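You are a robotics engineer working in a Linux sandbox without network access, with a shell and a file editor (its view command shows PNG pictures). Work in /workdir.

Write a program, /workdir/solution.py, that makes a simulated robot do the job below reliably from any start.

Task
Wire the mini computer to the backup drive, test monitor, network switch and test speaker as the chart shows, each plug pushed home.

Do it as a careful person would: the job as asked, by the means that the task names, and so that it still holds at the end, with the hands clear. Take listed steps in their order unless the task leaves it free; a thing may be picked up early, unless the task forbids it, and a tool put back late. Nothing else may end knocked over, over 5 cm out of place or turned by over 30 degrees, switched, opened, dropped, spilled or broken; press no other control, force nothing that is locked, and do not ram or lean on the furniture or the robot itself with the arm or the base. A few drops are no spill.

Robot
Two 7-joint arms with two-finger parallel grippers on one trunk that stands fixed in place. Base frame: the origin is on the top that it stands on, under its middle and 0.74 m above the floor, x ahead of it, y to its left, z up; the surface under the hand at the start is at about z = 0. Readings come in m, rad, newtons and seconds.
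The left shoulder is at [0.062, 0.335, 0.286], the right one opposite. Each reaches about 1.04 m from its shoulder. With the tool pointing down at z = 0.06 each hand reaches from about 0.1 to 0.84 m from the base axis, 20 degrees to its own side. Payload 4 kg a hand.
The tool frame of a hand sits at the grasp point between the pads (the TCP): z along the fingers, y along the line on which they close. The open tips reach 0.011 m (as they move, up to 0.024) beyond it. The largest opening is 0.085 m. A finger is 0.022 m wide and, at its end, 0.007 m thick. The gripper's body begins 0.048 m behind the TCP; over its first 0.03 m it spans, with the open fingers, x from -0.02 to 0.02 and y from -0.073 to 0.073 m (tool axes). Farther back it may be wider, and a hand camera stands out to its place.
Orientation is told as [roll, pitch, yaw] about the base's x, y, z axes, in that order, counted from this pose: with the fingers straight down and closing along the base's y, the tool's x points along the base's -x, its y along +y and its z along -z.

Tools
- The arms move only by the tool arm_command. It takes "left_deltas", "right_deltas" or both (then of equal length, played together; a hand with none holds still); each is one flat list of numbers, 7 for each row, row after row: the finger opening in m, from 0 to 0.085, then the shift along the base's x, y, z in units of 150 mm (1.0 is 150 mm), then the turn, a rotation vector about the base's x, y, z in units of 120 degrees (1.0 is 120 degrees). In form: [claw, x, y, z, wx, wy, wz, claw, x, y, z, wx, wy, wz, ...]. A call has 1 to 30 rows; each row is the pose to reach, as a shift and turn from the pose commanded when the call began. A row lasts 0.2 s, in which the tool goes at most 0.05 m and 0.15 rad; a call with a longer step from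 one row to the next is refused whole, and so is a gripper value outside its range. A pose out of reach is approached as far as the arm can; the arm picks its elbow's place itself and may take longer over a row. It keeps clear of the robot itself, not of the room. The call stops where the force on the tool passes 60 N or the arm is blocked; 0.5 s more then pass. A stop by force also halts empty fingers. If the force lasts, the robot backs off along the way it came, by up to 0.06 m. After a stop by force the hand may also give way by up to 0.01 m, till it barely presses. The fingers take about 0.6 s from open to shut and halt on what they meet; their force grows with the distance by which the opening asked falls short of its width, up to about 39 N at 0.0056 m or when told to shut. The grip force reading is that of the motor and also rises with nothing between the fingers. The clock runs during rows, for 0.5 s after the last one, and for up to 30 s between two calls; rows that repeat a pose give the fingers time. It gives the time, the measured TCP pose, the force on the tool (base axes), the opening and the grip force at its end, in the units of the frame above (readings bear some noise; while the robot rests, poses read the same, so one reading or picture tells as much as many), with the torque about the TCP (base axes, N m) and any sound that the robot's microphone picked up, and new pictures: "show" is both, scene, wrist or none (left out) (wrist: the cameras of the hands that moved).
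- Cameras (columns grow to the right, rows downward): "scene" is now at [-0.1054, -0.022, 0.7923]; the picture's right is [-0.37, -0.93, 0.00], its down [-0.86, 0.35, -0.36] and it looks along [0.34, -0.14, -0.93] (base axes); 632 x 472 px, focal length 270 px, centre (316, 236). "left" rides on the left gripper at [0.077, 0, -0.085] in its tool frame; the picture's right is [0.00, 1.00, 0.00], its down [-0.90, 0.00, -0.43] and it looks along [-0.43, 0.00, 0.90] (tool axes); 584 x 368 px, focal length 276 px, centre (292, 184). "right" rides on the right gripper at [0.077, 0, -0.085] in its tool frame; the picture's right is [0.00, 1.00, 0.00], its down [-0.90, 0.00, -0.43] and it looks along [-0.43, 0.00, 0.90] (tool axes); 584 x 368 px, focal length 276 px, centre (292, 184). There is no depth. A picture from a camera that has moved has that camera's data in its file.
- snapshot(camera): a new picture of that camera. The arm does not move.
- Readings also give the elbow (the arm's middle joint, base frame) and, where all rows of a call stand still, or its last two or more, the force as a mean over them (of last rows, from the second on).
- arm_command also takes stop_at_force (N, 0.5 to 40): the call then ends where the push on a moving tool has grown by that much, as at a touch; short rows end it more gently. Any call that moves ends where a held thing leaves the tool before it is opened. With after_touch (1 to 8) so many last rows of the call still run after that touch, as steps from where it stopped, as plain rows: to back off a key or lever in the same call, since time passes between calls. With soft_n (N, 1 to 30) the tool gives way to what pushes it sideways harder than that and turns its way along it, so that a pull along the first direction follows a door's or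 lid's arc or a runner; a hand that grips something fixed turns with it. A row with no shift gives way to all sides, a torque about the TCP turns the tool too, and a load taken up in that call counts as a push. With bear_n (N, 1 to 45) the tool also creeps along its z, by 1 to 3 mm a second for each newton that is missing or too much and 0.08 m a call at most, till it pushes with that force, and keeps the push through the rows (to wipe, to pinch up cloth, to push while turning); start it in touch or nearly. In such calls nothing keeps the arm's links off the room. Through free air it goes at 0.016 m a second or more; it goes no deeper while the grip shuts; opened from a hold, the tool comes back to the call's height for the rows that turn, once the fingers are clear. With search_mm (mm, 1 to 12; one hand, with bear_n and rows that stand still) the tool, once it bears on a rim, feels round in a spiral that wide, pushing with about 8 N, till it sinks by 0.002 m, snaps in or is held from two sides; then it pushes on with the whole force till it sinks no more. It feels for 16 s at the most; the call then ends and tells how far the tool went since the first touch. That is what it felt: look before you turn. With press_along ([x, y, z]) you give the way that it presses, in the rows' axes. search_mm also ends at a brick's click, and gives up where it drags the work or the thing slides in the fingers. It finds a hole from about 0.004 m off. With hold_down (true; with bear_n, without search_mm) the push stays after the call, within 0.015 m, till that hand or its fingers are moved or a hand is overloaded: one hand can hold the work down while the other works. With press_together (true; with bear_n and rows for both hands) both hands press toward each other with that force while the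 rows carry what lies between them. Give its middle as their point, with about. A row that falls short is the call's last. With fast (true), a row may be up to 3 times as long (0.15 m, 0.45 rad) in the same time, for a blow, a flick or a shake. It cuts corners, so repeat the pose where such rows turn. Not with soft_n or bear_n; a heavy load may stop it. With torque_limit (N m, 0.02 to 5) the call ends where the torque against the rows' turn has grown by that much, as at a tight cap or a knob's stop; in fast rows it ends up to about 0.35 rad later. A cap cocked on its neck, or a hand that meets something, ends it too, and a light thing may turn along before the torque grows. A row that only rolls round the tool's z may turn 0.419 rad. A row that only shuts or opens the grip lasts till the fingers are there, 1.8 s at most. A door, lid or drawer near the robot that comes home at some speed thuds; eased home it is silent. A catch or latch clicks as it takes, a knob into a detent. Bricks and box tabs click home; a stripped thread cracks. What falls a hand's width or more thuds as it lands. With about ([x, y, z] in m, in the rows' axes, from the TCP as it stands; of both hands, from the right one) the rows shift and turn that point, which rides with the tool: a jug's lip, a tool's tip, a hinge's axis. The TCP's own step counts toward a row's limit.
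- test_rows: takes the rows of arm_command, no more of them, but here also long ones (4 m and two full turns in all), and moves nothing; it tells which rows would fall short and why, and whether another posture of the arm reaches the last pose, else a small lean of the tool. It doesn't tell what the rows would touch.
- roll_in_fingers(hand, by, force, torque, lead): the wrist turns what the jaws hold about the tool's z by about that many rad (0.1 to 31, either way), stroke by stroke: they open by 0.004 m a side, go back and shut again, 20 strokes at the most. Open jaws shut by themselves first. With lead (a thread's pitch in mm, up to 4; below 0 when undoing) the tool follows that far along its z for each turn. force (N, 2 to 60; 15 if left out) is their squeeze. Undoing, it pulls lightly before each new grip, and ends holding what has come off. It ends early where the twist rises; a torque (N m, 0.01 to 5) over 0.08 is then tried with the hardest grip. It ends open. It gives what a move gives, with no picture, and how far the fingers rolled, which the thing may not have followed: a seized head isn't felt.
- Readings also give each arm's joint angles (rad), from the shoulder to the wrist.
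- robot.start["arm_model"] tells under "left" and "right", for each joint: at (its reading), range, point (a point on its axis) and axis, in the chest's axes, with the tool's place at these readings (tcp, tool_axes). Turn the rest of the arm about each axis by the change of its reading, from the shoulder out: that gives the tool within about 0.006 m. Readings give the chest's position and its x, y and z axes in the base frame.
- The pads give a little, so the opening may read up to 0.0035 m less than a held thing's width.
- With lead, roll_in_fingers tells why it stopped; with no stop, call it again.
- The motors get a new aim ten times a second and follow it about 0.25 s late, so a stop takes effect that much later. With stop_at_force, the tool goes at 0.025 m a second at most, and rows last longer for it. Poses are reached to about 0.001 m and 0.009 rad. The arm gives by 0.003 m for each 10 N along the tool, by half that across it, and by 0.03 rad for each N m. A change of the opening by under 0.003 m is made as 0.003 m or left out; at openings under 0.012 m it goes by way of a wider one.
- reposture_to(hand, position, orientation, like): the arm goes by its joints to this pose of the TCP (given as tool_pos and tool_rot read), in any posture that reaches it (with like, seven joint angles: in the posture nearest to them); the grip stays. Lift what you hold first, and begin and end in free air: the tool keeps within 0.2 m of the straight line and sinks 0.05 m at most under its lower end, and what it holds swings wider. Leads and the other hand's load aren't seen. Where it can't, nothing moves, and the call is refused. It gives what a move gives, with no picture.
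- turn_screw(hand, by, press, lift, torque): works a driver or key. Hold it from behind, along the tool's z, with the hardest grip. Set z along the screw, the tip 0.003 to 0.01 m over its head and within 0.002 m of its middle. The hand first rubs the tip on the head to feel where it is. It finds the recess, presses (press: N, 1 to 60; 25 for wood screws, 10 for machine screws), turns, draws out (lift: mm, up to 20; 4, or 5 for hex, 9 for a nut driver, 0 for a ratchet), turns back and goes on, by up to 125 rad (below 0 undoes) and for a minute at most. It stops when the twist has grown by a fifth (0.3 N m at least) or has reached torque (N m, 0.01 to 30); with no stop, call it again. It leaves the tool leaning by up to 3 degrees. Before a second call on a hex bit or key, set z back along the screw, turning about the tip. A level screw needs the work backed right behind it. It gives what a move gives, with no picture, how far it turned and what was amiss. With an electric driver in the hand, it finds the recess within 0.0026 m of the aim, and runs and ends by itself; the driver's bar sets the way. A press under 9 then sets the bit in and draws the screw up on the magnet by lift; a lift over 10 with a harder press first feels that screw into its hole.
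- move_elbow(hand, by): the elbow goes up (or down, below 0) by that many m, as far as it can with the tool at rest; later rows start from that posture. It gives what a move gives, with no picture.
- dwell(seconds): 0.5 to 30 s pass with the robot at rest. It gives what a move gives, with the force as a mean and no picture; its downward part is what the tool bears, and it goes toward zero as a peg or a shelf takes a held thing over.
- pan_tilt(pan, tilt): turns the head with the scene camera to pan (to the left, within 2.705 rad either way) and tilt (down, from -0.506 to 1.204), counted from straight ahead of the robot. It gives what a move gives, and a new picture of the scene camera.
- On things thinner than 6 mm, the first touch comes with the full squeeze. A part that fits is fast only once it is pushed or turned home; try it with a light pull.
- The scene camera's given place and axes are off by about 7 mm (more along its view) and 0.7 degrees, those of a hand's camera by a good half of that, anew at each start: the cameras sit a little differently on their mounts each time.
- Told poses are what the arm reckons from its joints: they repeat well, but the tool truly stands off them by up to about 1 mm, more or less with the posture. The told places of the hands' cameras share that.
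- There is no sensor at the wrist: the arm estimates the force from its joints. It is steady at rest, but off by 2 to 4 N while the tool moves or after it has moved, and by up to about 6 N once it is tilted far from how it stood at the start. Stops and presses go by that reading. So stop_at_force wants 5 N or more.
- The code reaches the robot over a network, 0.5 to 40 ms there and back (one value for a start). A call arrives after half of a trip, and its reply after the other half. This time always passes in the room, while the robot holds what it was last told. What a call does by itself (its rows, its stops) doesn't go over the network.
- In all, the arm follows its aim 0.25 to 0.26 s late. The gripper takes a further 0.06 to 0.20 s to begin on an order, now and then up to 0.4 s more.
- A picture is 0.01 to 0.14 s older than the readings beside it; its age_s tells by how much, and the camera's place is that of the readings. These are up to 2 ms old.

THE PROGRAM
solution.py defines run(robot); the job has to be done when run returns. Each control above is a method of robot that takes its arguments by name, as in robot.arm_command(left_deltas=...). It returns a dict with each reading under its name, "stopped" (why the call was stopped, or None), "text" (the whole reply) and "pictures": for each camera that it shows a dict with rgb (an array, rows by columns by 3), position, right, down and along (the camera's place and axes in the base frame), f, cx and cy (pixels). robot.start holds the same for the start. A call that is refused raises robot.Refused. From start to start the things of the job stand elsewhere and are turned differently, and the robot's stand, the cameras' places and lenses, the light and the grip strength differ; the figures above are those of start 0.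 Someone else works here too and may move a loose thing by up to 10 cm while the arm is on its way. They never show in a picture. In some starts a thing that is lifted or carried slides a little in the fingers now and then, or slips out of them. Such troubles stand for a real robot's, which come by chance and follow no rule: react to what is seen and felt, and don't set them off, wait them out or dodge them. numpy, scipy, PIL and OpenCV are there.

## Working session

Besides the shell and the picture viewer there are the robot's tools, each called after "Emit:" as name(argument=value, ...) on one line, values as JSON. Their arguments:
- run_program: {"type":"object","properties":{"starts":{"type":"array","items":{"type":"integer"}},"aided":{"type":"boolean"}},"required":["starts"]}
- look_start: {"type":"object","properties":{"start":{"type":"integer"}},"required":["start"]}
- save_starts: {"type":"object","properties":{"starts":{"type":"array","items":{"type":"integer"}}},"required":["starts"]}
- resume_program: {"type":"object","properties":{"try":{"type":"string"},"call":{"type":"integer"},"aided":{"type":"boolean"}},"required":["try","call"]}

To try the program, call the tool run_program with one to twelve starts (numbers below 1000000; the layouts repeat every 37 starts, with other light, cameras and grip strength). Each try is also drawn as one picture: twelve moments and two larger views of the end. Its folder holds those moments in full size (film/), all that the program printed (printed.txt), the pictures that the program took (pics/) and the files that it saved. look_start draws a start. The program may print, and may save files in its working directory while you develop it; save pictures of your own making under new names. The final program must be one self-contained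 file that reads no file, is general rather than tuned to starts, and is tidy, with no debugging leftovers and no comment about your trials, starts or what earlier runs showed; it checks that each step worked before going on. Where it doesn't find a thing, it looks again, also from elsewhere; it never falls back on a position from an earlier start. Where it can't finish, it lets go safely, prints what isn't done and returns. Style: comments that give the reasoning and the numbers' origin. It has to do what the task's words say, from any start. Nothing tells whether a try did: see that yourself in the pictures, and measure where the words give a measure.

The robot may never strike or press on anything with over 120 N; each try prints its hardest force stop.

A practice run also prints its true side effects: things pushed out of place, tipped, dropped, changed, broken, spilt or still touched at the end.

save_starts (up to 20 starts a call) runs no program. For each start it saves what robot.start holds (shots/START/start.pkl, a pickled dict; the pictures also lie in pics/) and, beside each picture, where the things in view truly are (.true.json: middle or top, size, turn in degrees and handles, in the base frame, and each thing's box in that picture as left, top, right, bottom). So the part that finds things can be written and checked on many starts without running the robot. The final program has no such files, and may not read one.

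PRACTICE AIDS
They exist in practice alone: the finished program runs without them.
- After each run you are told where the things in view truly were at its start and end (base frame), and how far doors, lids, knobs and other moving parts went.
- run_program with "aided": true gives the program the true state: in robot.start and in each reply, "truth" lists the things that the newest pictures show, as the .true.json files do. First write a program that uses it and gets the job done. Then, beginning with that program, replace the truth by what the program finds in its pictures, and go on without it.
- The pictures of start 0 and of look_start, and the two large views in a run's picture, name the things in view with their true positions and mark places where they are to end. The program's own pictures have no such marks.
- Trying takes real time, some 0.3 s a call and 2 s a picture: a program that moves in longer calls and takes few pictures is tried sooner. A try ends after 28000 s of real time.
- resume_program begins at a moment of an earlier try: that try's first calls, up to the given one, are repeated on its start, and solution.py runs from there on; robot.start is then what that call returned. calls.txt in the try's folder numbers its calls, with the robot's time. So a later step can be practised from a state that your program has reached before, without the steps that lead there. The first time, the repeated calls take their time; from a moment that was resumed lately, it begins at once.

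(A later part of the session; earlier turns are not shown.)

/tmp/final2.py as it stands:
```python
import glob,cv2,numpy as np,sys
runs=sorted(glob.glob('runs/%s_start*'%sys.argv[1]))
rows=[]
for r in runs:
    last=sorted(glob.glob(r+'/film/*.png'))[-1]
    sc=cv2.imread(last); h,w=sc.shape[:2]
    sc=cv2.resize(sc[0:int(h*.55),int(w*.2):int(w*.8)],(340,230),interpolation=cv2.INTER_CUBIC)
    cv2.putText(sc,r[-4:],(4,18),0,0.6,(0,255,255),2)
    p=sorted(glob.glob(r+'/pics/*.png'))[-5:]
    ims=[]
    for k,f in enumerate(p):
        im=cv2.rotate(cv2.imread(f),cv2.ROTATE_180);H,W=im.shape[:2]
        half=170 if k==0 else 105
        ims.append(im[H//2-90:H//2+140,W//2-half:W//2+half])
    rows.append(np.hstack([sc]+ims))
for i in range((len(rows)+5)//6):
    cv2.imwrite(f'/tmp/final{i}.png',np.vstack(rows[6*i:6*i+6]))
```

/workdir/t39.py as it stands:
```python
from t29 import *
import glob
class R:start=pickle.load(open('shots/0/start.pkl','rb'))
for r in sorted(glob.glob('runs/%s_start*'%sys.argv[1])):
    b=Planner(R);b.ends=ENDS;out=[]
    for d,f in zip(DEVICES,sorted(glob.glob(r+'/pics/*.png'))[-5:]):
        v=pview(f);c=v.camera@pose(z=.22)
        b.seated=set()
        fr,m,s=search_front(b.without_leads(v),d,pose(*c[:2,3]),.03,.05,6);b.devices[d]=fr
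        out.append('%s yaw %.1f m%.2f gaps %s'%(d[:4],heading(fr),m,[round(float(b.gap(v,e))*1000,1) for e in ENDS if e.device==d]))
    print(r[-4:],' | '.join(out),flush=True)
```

View /tmp/final0.png

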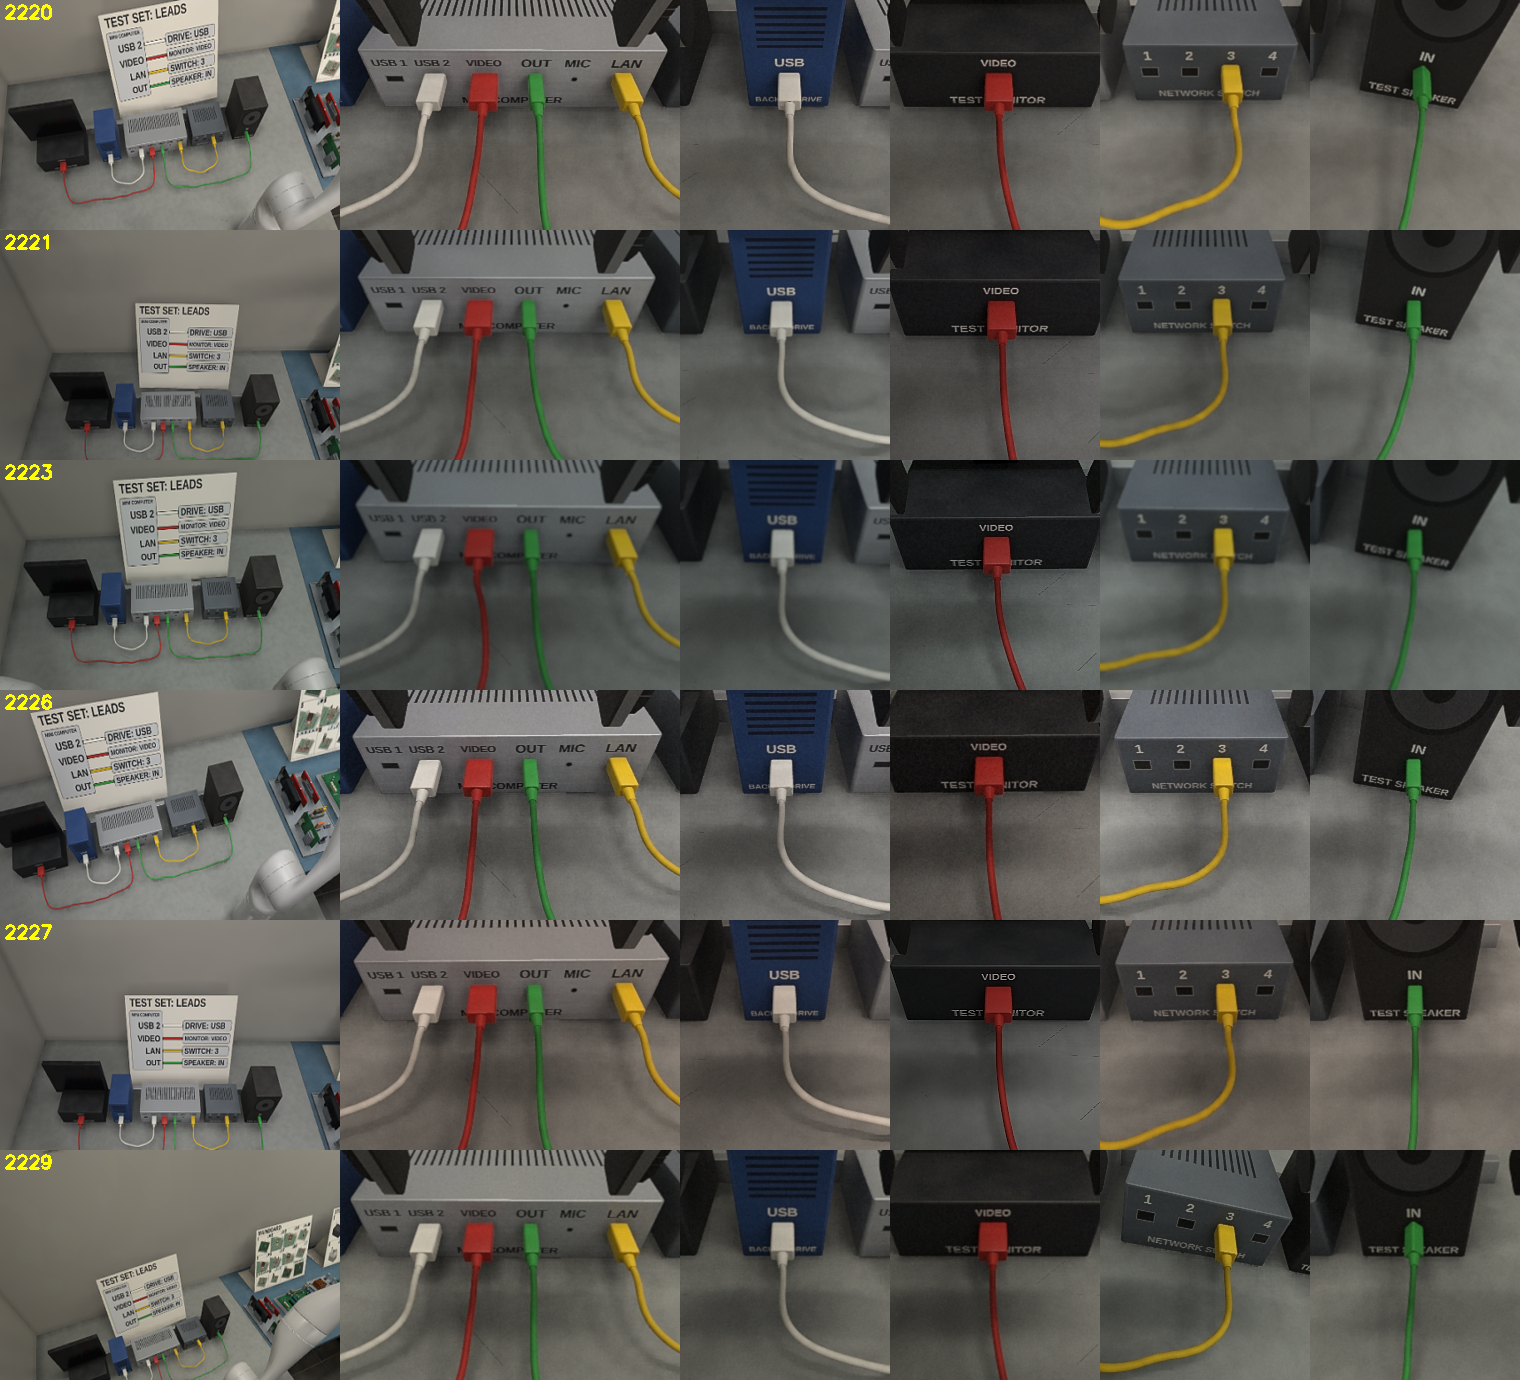

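View /tmp/final1.png

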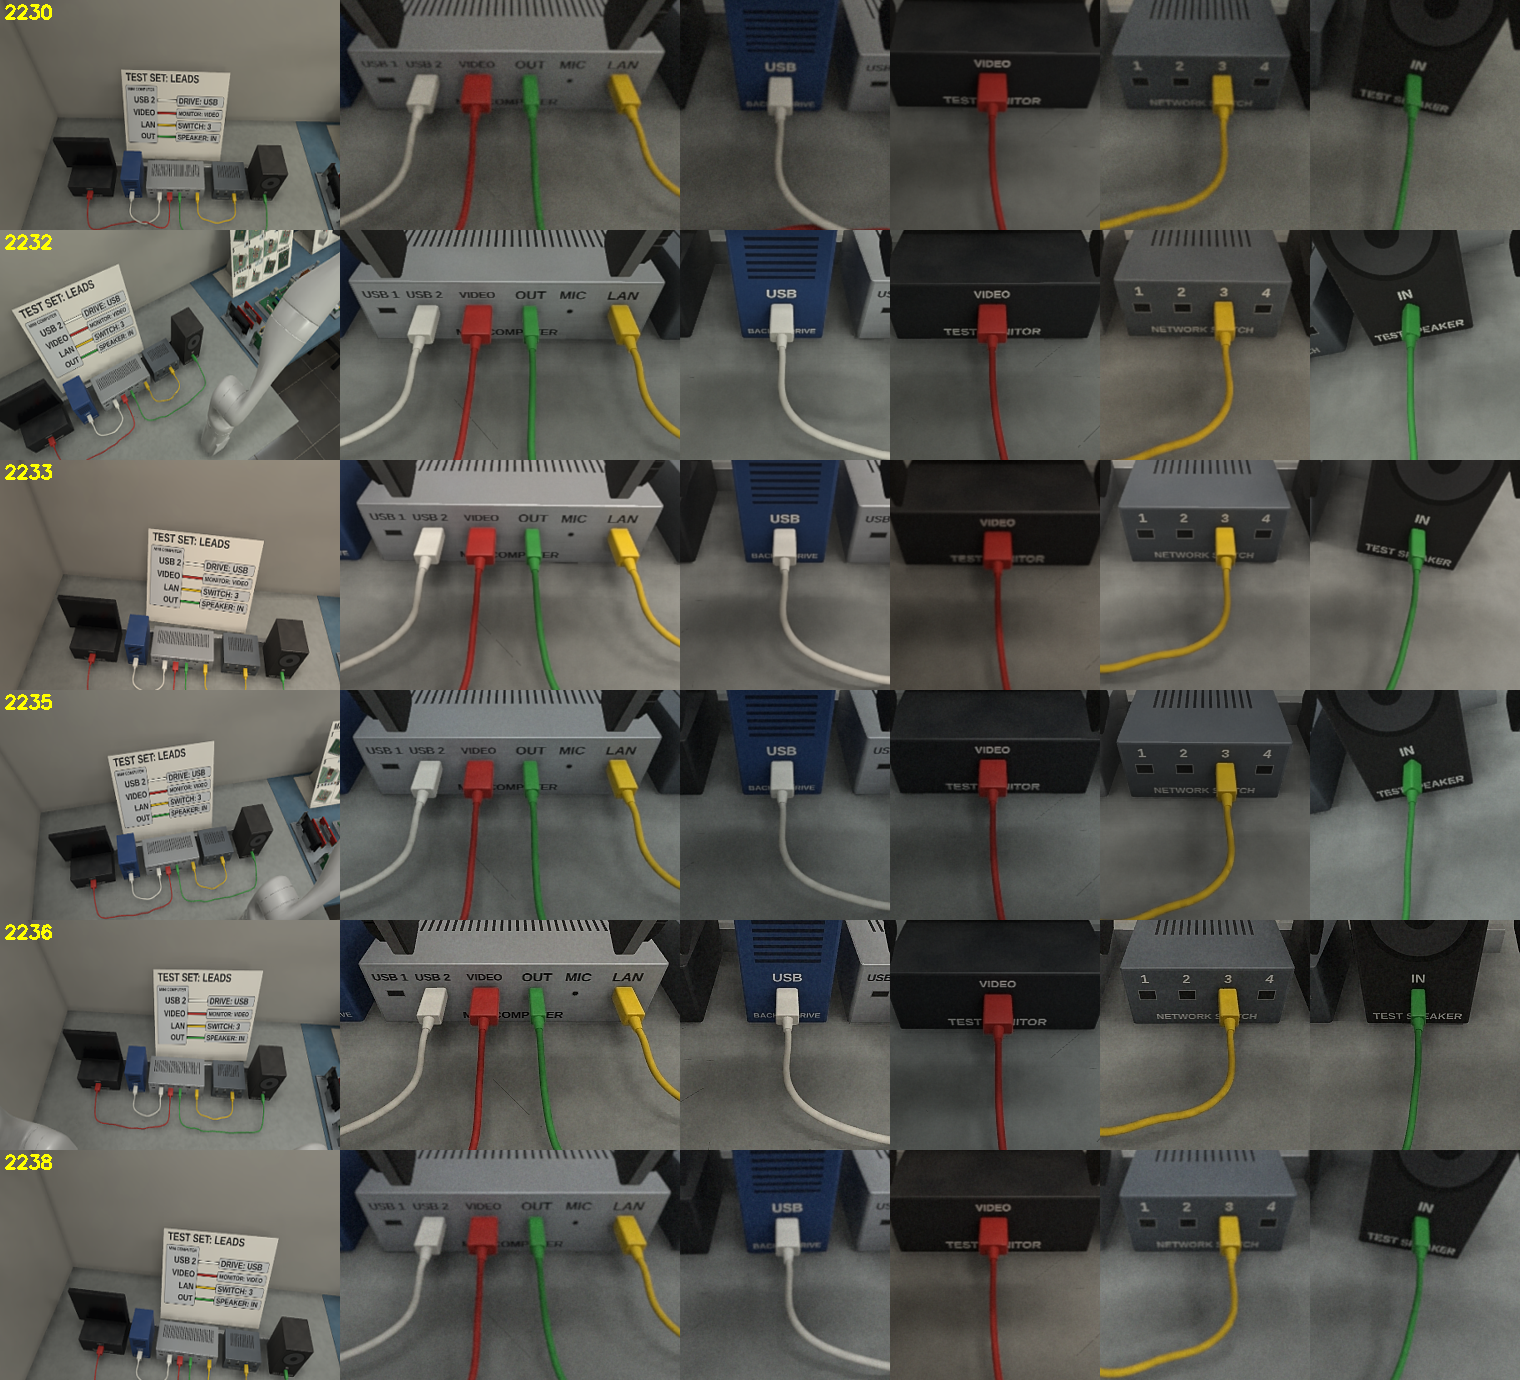

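Emit:
run_program(starts=[2240,2241,2242,2244,2245,2246,2248,2249,2251,2252,2253,2254])

```text
start 2240: the program ran to its end; ended at 1097 s after 453 calls; force stops 0; side effects: none; picture: runs/040_start2240/film.png
truly, at the start (base frame, m): white usb lead middle [0.227, 0.161, 0.003]; white plug middle [0.265, 0.076, 0.006], turned -116.0 degrees; white plug middle [0.317, 0.184, 0.006], turned -116.0 degrees; red video lead middle [0.199, 0.151, 0.003]; red plug middle [0.323, 0.002, 0.006], turned -84.0 degrees; red plug middle [0.293, 0.314, 0.006], turned -84.0 degrees; yellow network lead middle [0.213, -0.189, 0.003]; yellow plug middle [0.263, -0.099, 0.007], turned -73.0 degrees; yellow plug middle [0.305, -0.233, 0.007], turned -72.0 degrees; green audio lead middle [0.178, -0.211, 0.003]; green plug middle [0.217, -0.013, 0.006], turned -68.0 degrees; green plug middle [0.346, -0.323, 0.006], turned -67.0 degrees; backup drive middle [0.435, 0.176, 0.055], turned -93.0 degrees; test monitor middle [0.458, 0.334, 0.101], turned -90.0 degrees; mini computer middle [0.44, -0.004, 0.032], turned -86.0 degrees; test speaker middle [0.45, -0.37, 0.075], turned -89.0 degrees
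truly, at the end (base frame, m): white usb lead middle [0.317, 0.118, 0.031]; white plug middle [0.388, 0.059, 0.036], turned -90.0 degrees; white plug middle [0.388, 0.176, 0.036], turned -91.0 degrees; red video lead middle [0.282, 0.18, 0.015]; red plug middle [0.388, 0.019, 0.036], turned -90.0 degrees; red plug middle [0.388, 0.335, 0.036], turned -90.0 degrees; yellow network lead middle [0.315, -0.159, 0.03]; yellow plug middle [0.39, -0.092, 0.036], turned -90.0 degrees; yellow plug middle [0.391, -0.226, 0.036], turned -90.0 degrees; green audio lead middle [0.283, -0.195, 0.013]; green plug middle [0.391, -0.373, 0.036], turned -90.0 degrees; security module middle [0.232, -0.709, 0.019], turned -90.0 degrees; coin cell middle [0.28, -0.759, 0.014], turned -90.0 degrees; flash module middle [0.28, -0.709, 0.024], turned -90.0 degrees
All plugs are home.

start 2241: the program ran to its end; ended at 1046 s after 426 calls; force stops 0; side effects: none; picture: runs/040_start2241/film.png
truly, at the start (base frame, m): white usb lead middle [0.237, 0.144, 0.003]; white plug middle [0.317, 0.096, 0.006], turned -81.0 degrees; white plug middle [0.297, 0.215, 0.006], turned -81.0 degrees; red video lead middle [0.171, 0.169, 0.003]; red plug middle [0.3, 0.029, 0.006], turned -82.0 degrees; red plug middle [0.257, 0.339, 0.006], turned -82.0 degrees; yellow network lead middle [0.26, -0.207, 0.003]; yellow plug middle [0.323, -0.126, 0.007], turned -81.0 degrees; yellow plug middle [0.346, -0.264, 0.007], turned -81.0 degrees; green audio lead middle [0.196, -0.233, 0.003]; green plug middle [0.291, -0.054, 0.006], turned -84.0 degrees; green plug middle [0.325, -0.389, 0.006], turned -84.0 degrees; test speaker middle [0.456, -0.35, 0.075], turned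 -87.0 degrees; network switch middle [0.458, -0.213, 0.031], turned -90.0 degrees; backup drive middle [0.458, 0.181, 0.055], turned -90.0 degrees; wiring chart middle [0.671, -0.088, 0.133], turned -94.0 degrees
truly, at the end (base frame, m): white usb lead middle [0.318, 0.121, 0.031]; white plug middle [0.388, 0.059, 0.036], turned -90.0 degrees; white plug middle [0.388, 0.182, 0.036], turned -90.0 degrees; red video lead middle [0.281, 0.177, 0.015]; red plug middle [0.388, 0.019, 0.036], turned -90.0 degrees; red plug middle [0.388, 0.334, 0.036], turned -90.0 degrees; yellow network lead middle [0.316, -0.16, 0.03]; yellow plug middle [0.391, -0.091, 0.036], turned -90.0 degrees; yellow plug middle [0.391, -0.229, 0.036], turned -90.0 degrees; green audio lead middle [0.278, -0.187, 0.014]; green plug middle [0.391, -0.021, 0.036], turned -90.0 degrees; green plug middle [0.39, -0.352, 0.036], turned -89.0 degrees; security module middle [0.232, -0.709, 0.019], turned -90.0 degrees; coin cell middle [0.28, -0.759, 0.014], turned -90.0 degrees; flash module middle [0.28, -0.709, 0.024], turned -90.0 degrees
All plugs are home.

start 2242: the program ran to its end; ended at 1042 s after 442 calls; force stops 0; side effects: none; picture: runs/040_start2242/film.png
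truly, at the start (base frame, m): white usb lead middle [0.273, 0.119, 0.003]; white plug middle [0.342, 0.056, 0.006], turned -92.0 degrees; white plug middle [0.347, 0.176, 0.006], turned -92.0 degrees; red video lead middle [0.173, 0.207, 0.003]; red plug middle [0.25, 0.033, 0.006], turned -101.0 degrees; red plug middle [0.31, 0.34, 0.006], turned -101.0 degrees; yellow network lead middle [0.207, -0.114, 0.003]; yellow plug middle [0.306, -0.086, 0.007], turned -117.0 degrees; yellow plug middle [0.242, -0.211, 0.007], turned -117.0 degrees; green audio lead middle [0.169, -0.171, 0.003]; green plug middle [0.304, -0.021, 0.006], turned -98.0 degrees; green plug middle [0.256, -0.354, 0.006], turned -98.0 degrees; network switch middle [0.441, -0.205, 0.031], turned -91.0 degrees; backup drive middle [0.458, 0.181, 0.055], turned -90.0 degrees; test speaker middle [0.458, -0.355, 0.075], turned -90.0 degrees; mini computer middle [0.447, 0.003, 0.032], turned -93.0 degrees
truly, at the end (base frame, m): white usb lead middle [0.317, 0.123, 0.031]; white plug middle [0.388, 0.065, 0.036], turned -90.0 degrees; white plug middle [0.388, 0.181, 0.036], turned -90.0 degrees; red video lead middle [0.281, 0.182, 0.015]; red plug middle [0.388, 0.025, 0.036], turned -90.0 degrees; red plug middle [0.388, 0.339, 0.036], turned -90.0 degrees; yellow network lead middle [0.315, -0.153, 0.031]; yellow plug middle [0.39, -0.085, 0.036], turned -90.0 degrees; yellow plug middle [0.39, -0.222, 0.036], turned -90.0 degrees; green audio lead middle [0.28, -0.183, 0.013]; green plug middle [0.391, -0.015, 0.036], turned -90.0 degrees; green plug middle [0.391, -0.358, 0.036], turned -90.0 degrees; security module middle [0.232, -0.709, 0.019], turned -90.0 degrees; coin cell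 middle [0.28, -0.759, 0.014], turned -90.0 degrees; flash module middle [0.28, -0.709, 0.024], turned -90.0 degrees
All plugs are home.

start 2244: the program ran to its end; ended at 1110 s after 486 calls; force stops 0; side effects: none; picture: runs/040_start2244/film.png
truly, at the start (base frame, m): white usb lead middle [0.256, 0.171, 0.003]; white plug middle [0.312, 0.1, 0.006], turned -101.0 degrees; white plug middle [0.34, 0.208, 0.006], turned -106.0 degrees; red video lead middle [0.223, 0.173, 0.003]; red plug middle [0.34, 0.019, 0.006], turned -93.0 degrees; red plug middle [0.329, 0.331, 0.006], turned -87.0 degrees; yellow network lead middle [0.241, -0.15, 0.003]; yellow plug middle [0.307, -0.072, 0.007], turned -83.0 degrees; yellow plug middle [0.323, -0.211, 0.007], turned -83.0 degrees; green audio lead middle [0.2, -0.186, 0.003]; green plug middle [0.334, -0.034, 0.006], turned -98.0 degrees; green plug middle [0.289, -0.367, 0.006], turned -98.0 degrees; test speaker middle [0.431, -0.351, 0.075], turned -97.0 degrees; network switch middle [0.458, -0.207, 0.031], turned -90.0 degrees; backup drive middle [0.458, 0.181, 0.055], turned -90.0 degrees; mini computer middle [0.458, -0.001, 0.032], turned -90.0 degrees
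truly, at the end (base frame, m): white usb lead middle [0.318, 0.121, 0.031]; white plug middle [0.388, 0.061, 0.036], turned -90.0 degrees; white plug middle [0.388, 0.181, 0.036], turned -90.0 degrees; red video lead middle [0.282, 0.177, 0.015]; red plug middle [0.388, 0.021, 0.036], turned -90.0 degrees; red plug middle [0.388, 0.334, 0.036], turned -90.0 degrees; yellow network lead middle [0.315, -0.156, 0.031]; yellow plug middle [0.39, -0.089, 0.036], turned -90.0 degrees; yellow plug middle [0.39, -0.223, 0.036], turned -90.0 degrees; green audio lead middle [0.28, -0.188, 0.014]; green plug middle [0.391, -0.019, 0.036], turned -90.0 degrees; green plug middle [0.391, -0.355, 0.036], turned -90.0 degrees; security module middle [0.232, -0.709, 0.019], turned -90.0 degrees; coin cell middle [0.28, -0.759, 0.014], turned -90.0 degrees; flash module middle [0.28, -0.709, 0.024], turned -90.0 degrees
All plugs are home.

start 2245: the program ran to its end; ended at 1280 s after 521 calls; force stops 0; side effects: none; picture: runs/040_start2245/film.png
truly, at the start (base frame, m): white usb lead middle [0.254, 0.167, 0.003]; white plug middle [0.331, 0.115, 0.006], turned -84.0 degrees; white plug middle [0.318, 0.234, 0.006], turned -84.0 degrees; red video lead middle [0.166, 0.198, 0.003]; red plug middle [0.254, 0.029, 0.006], turned -97.0 degrees; red plug middle [0.294, 0.339, 0.006], turned -97.0 degrees; yellow network lead middle [0.2, -0.104, 0.003]; yellow plug middle [0.297, -0.07, 0.007], turned -114.0 degrees; yellow plug middle [0.241, -0.199, 0.007], turned -114.0 degrees; green audio lead middle [0.154, -0.174, 0.003]; green plug middle [0.268, -0.007, 0.006], turned -91.0 degrees; green plug middle [0.265, -0.343, 0.006], turned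 -90.0 degrees; backup drive middle [0.449, 0.169, 0.055], turned -92.0 degrees; test speaker middle [0.43, -0.354, 0.075], turned -87.0 degrees; test monitor middle [0.456, 0.341, 0.101], turned -89.0 degrees; network switch middle [0.438, -0.207, 0.031], turned -93.0 degrees
truly, at the end (base frame, m): white usb lead middle [0.316, 0.115, 0.031]; white plug middle [0.388, 0.059, 0.036], turned -90.0 degrees; white plug middle [0.388, 0.17, 0.036], turned -91.0 degrees; red video lead middle [0.283, 0.18, 0.015]; red plug middle [0.388, 0.019, 0.036], turned -90.0 degrees; red plug middle [0.388, 0.342, 0.036], turned -90.0 degrees; yellow network lead middle [0.315, -0.157, 0.03]; yellow plug middle [0.39, -0.091, 0.036], turned -90.0 degrees; yellow plug middle [0.391, -0.224, 0.036], turned -90.0 degrees; green audio lead middle [0.279, -0.188, 0.015]; green plug middle [0.391, -0.021, 0.036], turned -90.0 degrees; green plug middle [0.391, -0.355, 0.036], turned -90.0 degrees; security module middle [0.232, -0.709, 0.019], turned -90.0 degrees; coin cell middle [0.28, -0.759, 0.014], turned -90.0 degrees; flash module middle [0.28, -0.709, 0.024], turned -90.0 degrees
Setback: the plug has tipped in the fingers
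All plugs are home.

start 2246: the program ran to its end; ended at 1114 s after 453 calls; force stops 0; side effects: none; picture: runs/040_start2246/film.png
truly, at the start (base frame, m): white usb lead middle [0.23, 0.163, 0.003]; white plug middle [0.296, 0.097, 0.006], turned -95.0 degrees; white plug middle [0.306, 0.216, 0.006], turned -95.0 degrees; red video lead middle [0.168, 0.199, 0.003]; red plug middle [0.261, 0.033, 0.006], turned -96.0 degrees; red plug middle [0.292, 0.344, 0.006], turned -96.0 degrees; yellow network lead middle [0.251, -0.175, 0.003]; yellow plug middle [0.321, -0.1, 0.007], turned -86.0 degrees; yellow plug middle [0.331, -0.24, 0.007], turned -86.0 degrees; green audio lead middle [0.201, -0.209, 0.003]; green plug middle [0.329, -0.052, 0.006], turned -95.0 degrees; green plug middle [0.297, -0.387, 0.006], turned -95.0 degrees; network switch middle [0.448, -0.204, 0.031], turned -90.0 degrees; test speaker middle [0.432, -0.351, 0.075], turned -95.0 degrees; backup drive middle [0.458, 0.181, 0.055], turned -90.0 degrees; test monitor middle [0.458, 0.334, 0.101], turned -90.0 degrees
truly, at the end (base frame, m): white usb lead middle [0.317, 0.122, 0.032]; white plug middle [0.388, 0.063, 0.036], turned -90.0 degrees; white plug middle [0.388, 0.181, 0.036], turned -90.0 degrees; red video lead middle [0.28, 0.178, 0.015]; red plug middle [0.388, 0.023, 0.036], turned -90.0 degrees; red plug middle [0.388, 0.334, 0.036], turned -90.0 degrees; yellow network lead middle [0.315, -0.154, 0.03]; yellow plug middle [0.39, -0.087, 0.036], turned -90.0 degrees; yellow plug middle [0.39, -0.221, 0.036], turned -90.0 degrees; green audio lead middle [0.278, -0.182, 0.013]; green plug middle [0.391, -0.017, 0.036], turned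 -90.0 degrees; green plug middle [0.391, -0.353, 0.036], turned -90.0 degrees; security module middle [0.232, -0.709, 0.019], turned -90.0 degrees; coin cell middle [0.28, -0.759, 0.014], turned -90.0 degrees; flash module middle [0.28, -0.709, 0.024], turned -90.0 degrees
Setback: the plug does not show between the fingers
All plugs are home.

start 2248: the program ran to its end; ended at 1113 s after 470 calls; force stops 0; side effects: none; picture: runs/040_start2248/film.png
truly, at the start (base frame, m): white usb lead middle [0.25, 0.122, 0.003]; white plug middle [0.324, 0.066, 0.006], turned -87.0 degrees; white plug middle [0.318, 0.185, 0.006], turned -87.0 degrees; red video lead middle [0.238, 0.136, 0.003]; red plug middle [0.346, -0.02, 0.006], turned -90.0 degrees; red plug middle [0.348, 0.293, 0.006], turned -90.0 degrees; yellow network lead middle [0.183, -0.106, 0.003]; yellow plug middle [0.262, -0.041, 0.007], turned -94.0 degrees; yellow plug middle [0.254, -0.181, 0.007], turned -94.0 degrees; green audio lead middle [0.139, -0.187, 0.003]; green plug middle [0.203, 0.004, 0.006], turned -75.0 degrees; green plug middle [0.291, -0.32, 0.006], turned -75.0 degrees; backup drive middle [0.458, 0.181, 0.055], turned -90.0 degrees; test monitor middle [0.458, 0.334, 0.101], turned -90.0 degrees; mini computer middle [0.446, 0.003, 0.032], turned -89.0 degrees; test speaker middle [0.434, -0.351, 0.075], turned -83.0 degrees
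truly, at the end (base frame, m): white usb lead middle [0.317, 0.123, 0.031]; white plug middle [0.388, 0.065, 0.036], turned -90.0 degrees; white plug middle [0.388, 0.181, 0.036], turned -90.0 degrees; red video lead middle [0.28, 0.179, 0.014]; red plug middle [0.388, 0.025, 0.036], turned -90.0 degrees; red plug middle [0.388, 0.335, 0.036], turned -90.0 degrees; yellow network lead middle [0.315, -0.152, 0.03]; yellow plug middle [0.39, -0.085, 0.036], turned -90.0 degrees; yellow plug middle [0.39, -0.219, 0.036], turned -90.0 degrees; green audio lead middle [0.277, -0.178, 0.014]; green plug middle [0.391, -0.015, 0.036], turned -90.0 degrees; green plug middle [0.391, -0.341, 0.036], turned -90.0 degrees; security module middle [0.232, -0.709, 0.019], turned -90.0 degrees; coin cell middle [0.28, -0.759, 0.014], turned -90.0 degrees; flash module middle [0.28, -0.709, 0.024], turned -90.0 degrees
All plugs are home.

start 2249: the program ran to its end; ended at 1042 s after 436 calls; force stops 0; side effects: none; picture: runs/040_start2249/film.png
truly, at the start (base frame, m): white usb lead middle [0.237, 0.12, 0.003]; white plug middle [0.308, 0.061, 0.006], turned -90.0 degrees; white plug middle [0.308, 0.181, 0.006], turned -90.0 degrees; red video lead middle [0.205, 0.082, 0.003]; red plug middle [0.342, -0.052, 0.006], turned -79.0 degrees; red plug middle [0.283, 0.256, 0.006], turned -79.0 degrees; yellow network lead middle [0.22, -0.189, 0.003]; yellow plug middle [0.273, -0.101, 0.007], turned -74.0 degrees; yellow plug middle [0.312, -0.236, 0.007], turned -74.0 degrees; green audio lead middle [0.175, -0.223, 0.003]; green plug middle [0.248, -0.035, 0.006], turned -77.0 degrees; green plug middle [0.321, -0.363, 0.006], turned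 -77.0 degrees; network switch middle [0.448, -0.207, 0.031], turned -89.0 degrees; test speaker middle [0.458, -0.352, 0.075], turned -89.0 degrees; wiring chart middle [0.661, -0.094, 0.133], turned -93.0 degrees; backup drive middle [0.45, 0.172, 0.055], turned -95.0 degrees
truly, at the end (base frame, m): white usb lead middle [0.316, 0.115, 0.031]; white plug middle [0.388, 0.061, 0.036], turned -89.0 degrees; white plug middle [0.388, 0.17, 0.036], turned -90.0 degrees; red video lead middle [0.283, 0.179, 0.014]; red plug middle [0.388, 0.021, 0.036], turned -90.0 degrees; red plug middle [0.388, 0.34, 0.036], turned -90.0 degrees; yellow network lead middle [0.315, -0.156, 0.03]; yellow plug middle [0.39, -0.089, 0.036], turned -90.0 degrees; yellow plug middle [0.391, -0.223, 0.036], turned -90.0 degrees; green audio lead middle [0.279, -0.186, 0.014]; green plug middle [0.391, -0.019, 0.036], turned -90.0 degrees; green plug middle [0.391, -0.353, 0.036], turned -90.0 degrees; security module middle [0.232, -0.709, 0.019], turned -90.0 degrees; coin cell middle [0.28, -0.759, 0.014], turned -90.0 degrees; flash module middle [0.28, -0.709, 0.024], turned -90.0 degrees
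All plugs are home.

start 2251: the program ran to its end; ended at 1069 s after 433 calls; force stops 0; side effects: none; picture: runs/040_start2251/film.png
truly, at the start (base frame, m): white usb lead middle [0.251, 0.127, 0.003]; white plug middle [0.324, 0.07, 0.006], turned -87.0 degrees; white plug middle [0.319, 0.19, 0.006], turned -87.0 degrees; red video lead middle [0.153, 0.063, 0.004]; red plug middle [0.263, -0.074, 0.006], turned -76.0 degrees; red plug middle [0.251, 0.246, 0.006], turned -75.0 degrees; yellow network lead middle [0.258, -0.21, 0.003]; yellow plug middle [0.344, -0.153, 0.007], turned -100.0 degrees; yellow plug middle [0.32, -0.291, 0.007], turned -99.0 degrees; green audio lead middle [0.16, -0.199, 0.003]; green plug middle [0.259, -0.022, 0.006], turned -85.0 degrees; green plug middle [0.285, -0.357, 0.006], turned -85.0 degrees; backup drive middle [0.458, 0.181, 0.055], turned -90.0 degrees; test speaker middle [0.43, -0.354, 0.075], turned -89.0 degrees; test monitor middle [0.441, 0.347, 0.101], turned -81.0 degrees; mini computer middle [0.427, 0.003, 0.032], turned -91.0 degrees
truly, at the end (base frame, m): white usb lead middle [0.317, 0.124, 0.031]; white plug middle [0.388, 0.066, 0.036], turned -90.0 degrees; white plug middle [0.388, 0.182, 0.036], turned -90.0 degrees; red video lead middle [0.283, 0.186, 0.014]; red plug middle [0.388, 0.026, 0.036], turned -90.0 degrees; red plug middle [0.388, 0.349, 0.036], turned -90.0 degrees; yellow network lead middle [0.315, -0.15, 0.031]; yellow plug middle [0.39, -0.084, 0.036], turned -91.0 degrees; yellow plug middle [0.391, -0.217, 0.036], turned -90.0 degrees; green audio lead middle [0.282, -0.186, 0.014]; green plug middle [0.391, -0.014, 0.036], turned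 -90.0 degrees; green plug middle [0.391, -0.358, 0.036], turned -90.0 degrees; security module middle [0.232, -0.709, 0.019], turned -90.0 degrees; coin cell middle [0.28, -0.759, 0.014], turned -90.0 degrees; flash module middle [0.28, -0.709, 0.024], turned -90.0 degrees
All plugs are home.

start 2252: the program ran to its end; ended at 1163 s after 479 calls; force stops 0; side effects: none; picture: runs/040_start2252/film.png
truly, at the start (base frame, m): white usb lead middle [0.235, 0.113, 0.003]; white plug middle [0.326, 0.092, 0.006], turned -63.0 degrees; white plug middle [0.272, 0.199, 0.006], turned -63.0 degrees; red video lead middle [0.186, 0.126, 0.003]; red plug middle [0.344, 0.02, 0.006], turned -69.0 degrees; red plug middle [0.23, 0.312, 0.006], turned -69.0 degrees; yellow network lead middle [0.175, -0.14, 0.003]; yellow plug middle [0.251, -0.071, 0.007], turned -91.0 degrees; yellow plug middle [0.249, -0.211, 0.007], turned -91.0 degrees; green audio lead middle [0.165, -0.212, 0.003]; green plug middle [0.248, -0.028, 0.006], turned -81.0 degrees; green plug middle [0.304, -0.359, 0.006], turned -80.0 degrees; backup drive middle [0.457, 0.187, 0.055], turned -92.0 degrees; test speaker middle [0.452, -0.352, 0.075], turned -93.0 degrees; mini computer middle [0.446, 0.009, 0.032], turned -89.0 degrees; network switch middle [0.439, -0.195, 0.031], turned -85.0 degrees
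truly, at the end (base frame, m): white usb lead middle [0.317, 0.129, 0.031]; white plug middle [0.388, 0.071, 0.036], turned -90.0 degrees; white plug middle [0.388, 0.187, 0.036], turned -91.0 degrees; red video lead middle [0.28, 0.186, 0.014]; red plug middle [0.388, 0.031, 0.036], turned -90.0 degrees; red plug middle [0.388, 0.342, 0.036], turned -90.0 degrees; yellow network lead middle [0.314, -0.144, 0.03]; yellow plug middle [0.39, -0.079, 0.036], turned -90.0 degrees; yellow plug middle [0.391, -0.209, 0.036], turned -90.0 degrees; green audio lead middle [0.282, -0.18, 0.014]; green plug middle [0.391, -0.353, 0.036], turned -90.0 degrees; security module middle [0.232, -0.709, 0.019], turned -90.0 degrees; coin cell middle [0.28, -0.759, 0.014], turned -90.0 degrees; flash module middle [0.28, -0.709, 0.024], turned -90.0 degrees
All plugs are home.

start 2253: the program ran to its end; ended at 1024 s after 427 calls; force stops 0; side effects: none; picture: runs/040_start2253/film.png
truly, at the start (base frame, m): white usb lead middle [0.206, 0.11, 0.003]; white plug middle [0.282, 0.057, 0.006], turned -85.0 degrees; white plug middle [0.272, 0.176, 0.006], turned -85.0 degrees; red video lead middle [0.155, 0.115, 0.003]; red plug middle [0.261, -0.044, 0.006], turned -91.0 degrees; red plug middle [0.266, 0.269, 0.006], turned -91.0 degrees; yellow network lead middle [0.211, -0.127, 0.003]; yellow plug middle [0.303, -0.083, 0.007], turned -108.0 degrees; yellow plug middle [0.261, -0.216, 0.007], turned -108.0 degrees; green audio lead middle [0.204, -0.235, 0.005]; green plug middle [0.328, -0.047, 0.006], turned -90.0 degrees; green plug middle [0.329, -0.383, 0.006], turned -90.0 degrees; backup drive middle [0.457, 0.173, 0.055], turned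 -91.0 degrees; test monitor middle [0.458, 0.334, 0.101], turned -90.0 degrees; network switch middle [0.441, -0.225, 0.031], turned -88.0 degrees; test speaker middle [0.439, -0.365, 0.075], turned -90.0 degrees
truly, at the end (base frame, m): white usb lead middle [0.317, 0.114, 0.031]; white plug middle [0.388, 0.054, 0.036], turned -90.0 degrees; white plug middle [0.388, 0.173, 0.036], turned -90.0 degrees; red video lead middle [0.283, 0.174, 0.014]; red plug middle [0.388, 0.014, 0.036], turned -90.0 degrees; red plug middle [0.388, 0.335, 0.036], turned -90.0 degrees; yellow network lead middle [0.317, -0.169, 0.031]; yellow plug middle [0.39, -0.096, 0.036], turned -90.0 degrees; yellow plug middle [0.39, -0.242, 0.036], turned -90.0 degrees; green audio lead middle [0.268, -0.213, 0.016]; green plug middle [0.391, -0.026, 0.036], turned -90.0 degrees; green plug middle [0.391, -0.368, 0.036], turned -90.0 degrees; security module middle [0.232, -0.709, 0.019], turned -90.0 degrees; coin cell middle [0.28, -0.759, 0.014], turned -90.0 degrees; flash module middle [0.28, -0.709, 0.024], turned -90.0 degrees
All plugs are home.

start 2254: the program ran to its end; ended at 1138 s after 447 calls; force stops 0; side effects: none; picture: runs/040_start2254/film.png
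truly, at the start (base frame, m): white usb lead middle [0.221, -0.014, 0.003]; white plug middle [0.256, -0.1, 0.006], turned -118.0 degrees; white plug middle [0.312, 0.006, 0.006], turned -118.0 degrees; red video lead middle [0.204, 0.068, 0.004]; red plug middle [0.326, -0.093, 0.006], turned -90.0 degrees; red plug middle [0.327, 0.22, 0.006], turned -90.0 degrees; yellow network lead middle [0.238, -0.287, 0.003]; yellow plug middle [0.319, -0.223, 0.007], turned -95.0 degrees; yellow plug middle [0.308, -0.363, 0.007], turned -94.0 degrees; green audio lead middle [0.208, -0.367, 0.003]; green plug middle [0.308, -0.192, 0.006], turned -86.0 degrees; green plug middle [0.332, -0.527, 0.006], turned -86.0 degrees; test speaker middle [0.444, -0.5, 0.075], turned -90.0 degrees; backup drive middle [0.458, 0.031, 0.055], turned -90.0 degrees; test monitor middle [0.458, 0.184, 0.101], turned -90.0 degrees; mini computer middle [0.443, -0.144, 0.032], turned -90.0 degrees
truly, at the end (base frame, m): white usb lead middle [0.317, -0.026, 0.031]; white plug middle [0.388, -0.083, 0.036], turned -90.0 degrees; white plug middle [0.388, 0.031, 0.036], turned -90.0 degrees; red video lead middle [0.266, 0.035, 0.016]; red plug middle [0.388, -0.123, 0.036], turned -90.0 degrees; red plug middle [0.388, 0.185, 0.036], turned -90.0 degrees; yellow network lead middle [0.315, -0.301, 0.031]; yellow plug middle [0.39, -0.233, 0.036], turned -91.0 degrees; yellow plug middle [0.39, -0.371, 0.036], turned -90.0 degrees; green audio lead middle [0.279, -0.33, 0.013]; green plug middle [0.391, -0.163, 0.036], turned -90.0 degrees; green plug middle [0.391, -0.501, 0.036], turned -90.0 degrees; network card middle [0.267, -0.797, 0.04], turned -90.0 degrees; security module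 middle [0.232, -0.859, 0.019], turned -90.0 degrees; flash module middle [0.28, -0.859, 0.024], turned -90.0 degrees; coin cell middle [0.28, -0.909, 0.014], turned -90.0 degrees
All plugs are home.
```

Emit:
run_program(starts=[2255])

```text
start 2255: the program ran to its end; ended at 1070 s after 451 calls; force stops 0; side effects: none; picture: runs/041_start2255/film.png
truly, at the start (base frame, m): white usb lead middle [0.223, 0.159, 0.003]; white plug middle [0.278, 0.084, 0.006], turned -103.0 degrees; white plug middle [0.306, 0.201, 0.006], turned -103.0 degrees; red video lead middle [0.194, 0.162, 0.003]; red plug middle [0.343, 0.042, 0.006], turned -74.0 degrees; red plug middle [0.255, 0.343, 0.006], turned -74.0 degrees; yellow network lead middle [0.26, -0.133, 0.003]; yellow plug middle [0.324, -0.053, 0.007], turned -82.0 degrees; yellow plug middle [0.344, -0.192, 0.007], turned -82.0 degrees; green audio lead middle [0.169, -0.203, 0.003]; green plug middle [0.259, -0.022, 0.006], turned -83.0 degrees; green plug middle [0.302, -0.355, 0.006], turned -83.0 degrees; network switch middle [0.454, -0.205, 0.031], turned -92.0 degrees; test speaker middle [0.456, -0.353, 0.075], turned -94.0 degrees; backup drive middle [0.448, 0.181, 0.055], turned -90.0 degrees; mini computer middle [0.458, -0.001, 0.032], turned -90.0 degrees
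truly, at the end (base frame, m): white usb lead middle [0.318, 0.122, 0.031]; white plug middle [0.388, 0.061, 0.036], turned -90.0 degrees; white plug middle [0.388, 0.182, 0.036], turned -90.0 degrees; red video lead middle [0.281, 0.178, 0.015]; red plug middle [0.388, 0.021, 0.036], turned -90.0 degrees; red plug middle [0.388, 0.335, 0.036], turned -90.0 degrees; yellow network lead middle [0.315, -0.155, 0.031]; yellow plug middle [0.39, -0.089, 0.036], turned -91.0 degrees; yellow plug middle [0.39, -0.222, 0.036], turned -90.0 degrees; green audio lead middle [0.279, -0.186, 0.014]; green plug middle [0.391, -0.019, 0.036], turned -90.0 degrees; green plug middle [0.391, -0.354, 0.036], turned -90.0 degrees; security module middle [0.232, -0.709, 0.019], turned -90.0 degrees; coin cell middle [0.28, -0.759, 0.014], turned -90.0 degrees; flash module middle [0.28, -0.709, 0.024], turned -90.0 degrees
All plugs are home.
```

```bash
cd /workdir; sed -i "s#'runs/%s_start\*'#'runs/%s_start*'#" /tmp/final2.py; python3 /tmp/final2.py '04[01]'; python3 - <<'E'
import cv2,numpy as np
a,b=cv2.imread('/tmp/final1.png'),cv2.imread('/tmp/final2.png')
cv2.imwrite('/tmp/final1.png',np.vstack([a,b]))
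E
python3 t39.py '04[01]'; cat runs/040_start2246/printed.txt; ls runs/040_start2246/pics/*.png | xargs -n1 basename | tr '\n' ' '; sed -n '/def slide_in_fingers/,/^def \|^# ---/p' src/50_plugs.py
```

```text
2240 comp yaw 0.1 m0.59 gaps [0.0, -0.5, -0.5, -1.0] | driv yaw 0.2 m0.51 gaps [-0.2] | moni yaw 0.1 m0.61 gaps [0.3] | swit yaw 0.2 m0.77 gaps [-0.2] | spea yaw 0.2 m0.87 gaps [-0.7]
2241 comp yaw -0.3 m0.60 gaps [-0.2, -0.8, -1.0, -0.5] | driv yaw -0.2 m0.54 gaps [-0.8] | moni yaw 0.3 m0.77 gaps [0.3] | swit yaw -0.5 m0.84 gaps [-0.2] | spea yaw 1.4 m0.73 gaps [-0.5]
2242 comp yaw -0.1 m0.26 gaps [-1.0, -1.8, inf, inf] | driv yaw -0.0 m0.34 gaps [0.0] | moni yaw -0.1 m0.50 gaps [0.8] | swit yaw -0.1 m0.62 gaps [-0.2] | spea yaw 0.4 m0.65 gaps [-0.5]
2244 comp yaw 1.1 m0.30 gaps [-0.5, -0.5, -1.2, -0.2] | driv yaw 1.0 m0.42 gaps [-0.2] | moni yaw -4.9 m0.33 gaps [1.8] | swit yaw 0.5 m0.58 gaps [-0.2] | spea yaw 1.2 m0.56 gaps [-0.2]
2245 comp yaw 0.6 m0.41 gaps [-0.2, -0.2, -1.2, -0.2] | driv yaw 0.3 m0.49 gaps [-0.2] | moni yaw 0.0 m0.73 gaps [0.8] | swit yaw 0.4 m0.63 gaps [0.0] | spea yaw 0.8 m0.67 gaps [-0.2]
2246 comp yaw 0.3 m0.38 gaps [0.2, 0.3, 0.0, -0.2] | driv yaw 0.7 m0.51 gaps [-0.8] | moni yaw 0.8 m0.59 gaps [-0.2] | swit yaw -0.1 m0.70 gaps [0.0] | spea yaw -0.2 m0.87 gaps [-0.7]
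2248 comp yaw 0.5 m0.34 gaps [0.8, 0.0, 0.5, 0.0] | driv yaw 0.7 m0.47 gaps [-0.2] | moni yaw 0.3 m0.74 gaps [0.0] | swit yaw 0.8 m0.66 gaps [0.5] | spea yaw 0.6 m0.81 gaps [-0.7]
2249 comp yaw 0.2 m0.50 gaps [0.2, 0.0, -0.2, -0.2] | driv yaw 0.3 m0.50 gaps [-0.5] | moni yaw 0.2 m0.52 gaps [0.5] | swit yaw 0.5 m0.77 gaps [-0.5] | spea yaw 0.4 m0.85 gaps [-0.7]
2251 comp yaw 0.1 m0.34 gaps [0.0, -0.8, -2.0, -0.8] | driv yaw 0.0 m0.27 gaps [0.2] | moni yaw -0.4 m0.34 gaps [0.0] | swit yaw 0.3 m0.63 gaps [-0.5] | spea yaw 0.7 m0.57 gaps [-0.7]
2252 comp yaw -0.2 m0.57 gaps [0.0, 0.0, 0.0, -0.2] | driv yaw 0.1 m0.42 gaps [-0.2] | moni yaw -0.1 m0.47 gaps [0.0] | swit yaw -0.2 m0.84 gaps [0.3] | spea yaw -0.3 m0.85 gaps [-0.2]
2253 comp yaw 0.2 m0.44 gaps [0.0, 0.0, 0.0, -0.2] | driv yaw 0.5 m0.48 gaps [-0.8] | moni yaw 0.8 m0.60 gaps [-0.2] | swit yaw 0.0 m0.38 gaps [-0.5] | spea yaw 0.4 m0.47 gaps [0.0]
2254 comp yaw -0.2 m0.54 gaps [0.0, -0.2, -0.8, -0.8] | driv yaw 0.3 m0.49 gaps [0.0] | moni yaw -0.3 m0.65 gaps [0.5] | swit yaw 0.3 m0.65 gaps [-0.5] | spea yaw -0.0 m0.79 gaps [-0.7]
2255 comp yaw -0.3 m0.65 gaps [0.2, -0.5, -0.5, -0.5] | driv yaw -0.5 m0.50 gaps [-0.2] | moni yaw -0.5 m0.73 gaps [-0.2] | swit yaw -0.5 m0.77 gaps [0.0] | spea yaw -0.5 m0.85 gaps [-0.7]
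Setback: the plug does not show between the fingers
All plugs are home.
000_left.png 000_right.png 000_scene.png 005_right.png 006_right.png 014_left.png 016_left.png 023_right.png 028_right.png 035_left.png 041_left.png 045_left.png 050_left.png 059_left.png 064_left.png 069_left.png 073_left.png 078_left.png 082_left.png 087_left.png 092_left.png 096_left.png 101_left.png 106_left.png 126_left.png 130_left.png 135_left.png 139_left.png 148_left.png 152_left.png 156_left.png 161_left.png 181_left.png 185_left.png 189_left.png 194_left.png 198_left.png 202_left.png 223_left.png 227_left.png 233_right.png 237_right.png 245_right.png 249_right.png 253_right.png 258_right.png 277_right.png 281_right.png 285_right.png 289_right.png 294_right.png 298_right.png 319_left.png 324_left.png 331_left.png 336_left.png 340_left.png 344_left.png 365_left.png 369_left.png 373_left.png 378_left.png 397_left.png 402_left.png 409_left.png 413_left.png 421_left.png 425_left.png 431_right.png 438_right.png 443_left.png 448_left.png 453_right.png 461_right.png 464_right.png 483_right.png 487_right.png 492_right.png 497_left.png 501_left.png def slide_in_fingers(view, colour, held):
    """How far a plug between the fingers lies ahead of its supposed pose in the tool frame, and how it is pitched.

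    Three edges show: the body's upper front and lower rear edges as changes of
    colour, the latter only beside the cable, and the upper rear edge as a glint.
    """
    lead = LEADS[colour]
    slope = np.gradient(np.log(blur(view.rgb, 0.7) + 40), axis=0)     # towards the tip
    tint, light = slope @ np.float32(lead.tint), slope.mean(2)
    # A white rear in shadow passes for the table and would seem raised; but that lead lies lowest.
    shifts, leans = np.arange(-0.02, 0.014, 0.00025), np.arange(-5 if colour == "white" else -24, 24.1, 0.5)
    turns = [pitched(PIVOT, lean) for lean in leans]

    def along_edge(image, x, side, across):
        edge = box([x], np.multiply(across, lead.width), [side * lead.height / 2])
        points = np.array([place(turn, edge) for turn in turns])[:, None] + np.outer(shifts, [1, 0, 0])[:, None]
        strength = sample(image, view.pixels(place(view.tool @ held, points))).mean(2)
        return ndimage.gaussian_filter1d(np.clip(strength, 0, None), 2, axis=1)

    # The glint may be lost on either of its sides, and the lower edge of white altogether.
    middle, beside = np.linspace(-0.3, 0.3, 7), [-0.42, -0.38, -0.34, 0.34, 0.38, 0.42]
    glint = along_edge(-light, -BODY, 1, middle) + along_edge(light, -BODY - 0.0012, 1, middle)
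    rear = along_edge(tint, -BODY + 0.0006, -1, beside) + 0.03 * (colour == "white")
    match = np.cbrt(along_edge(-tint, 0, 1, middle) * np.clip(glint + 0.015, 0, 0.1) * rear)
    if match.max() < 0.03:      # a plug gives 0.055 or more
        raise Setback("the plug does not show between the fingers")
    match /= 1 + (leans[:, None] / 45) ** 2 + (shifts / 0.025) ** 2     # small slides are the likelier
    # Seen from far behind, shift and pitch look much alike, so the shift is that of a level plug.
    return shifts[match[leans == 0].argmax()], leans[match.max(1).argmax()]
```

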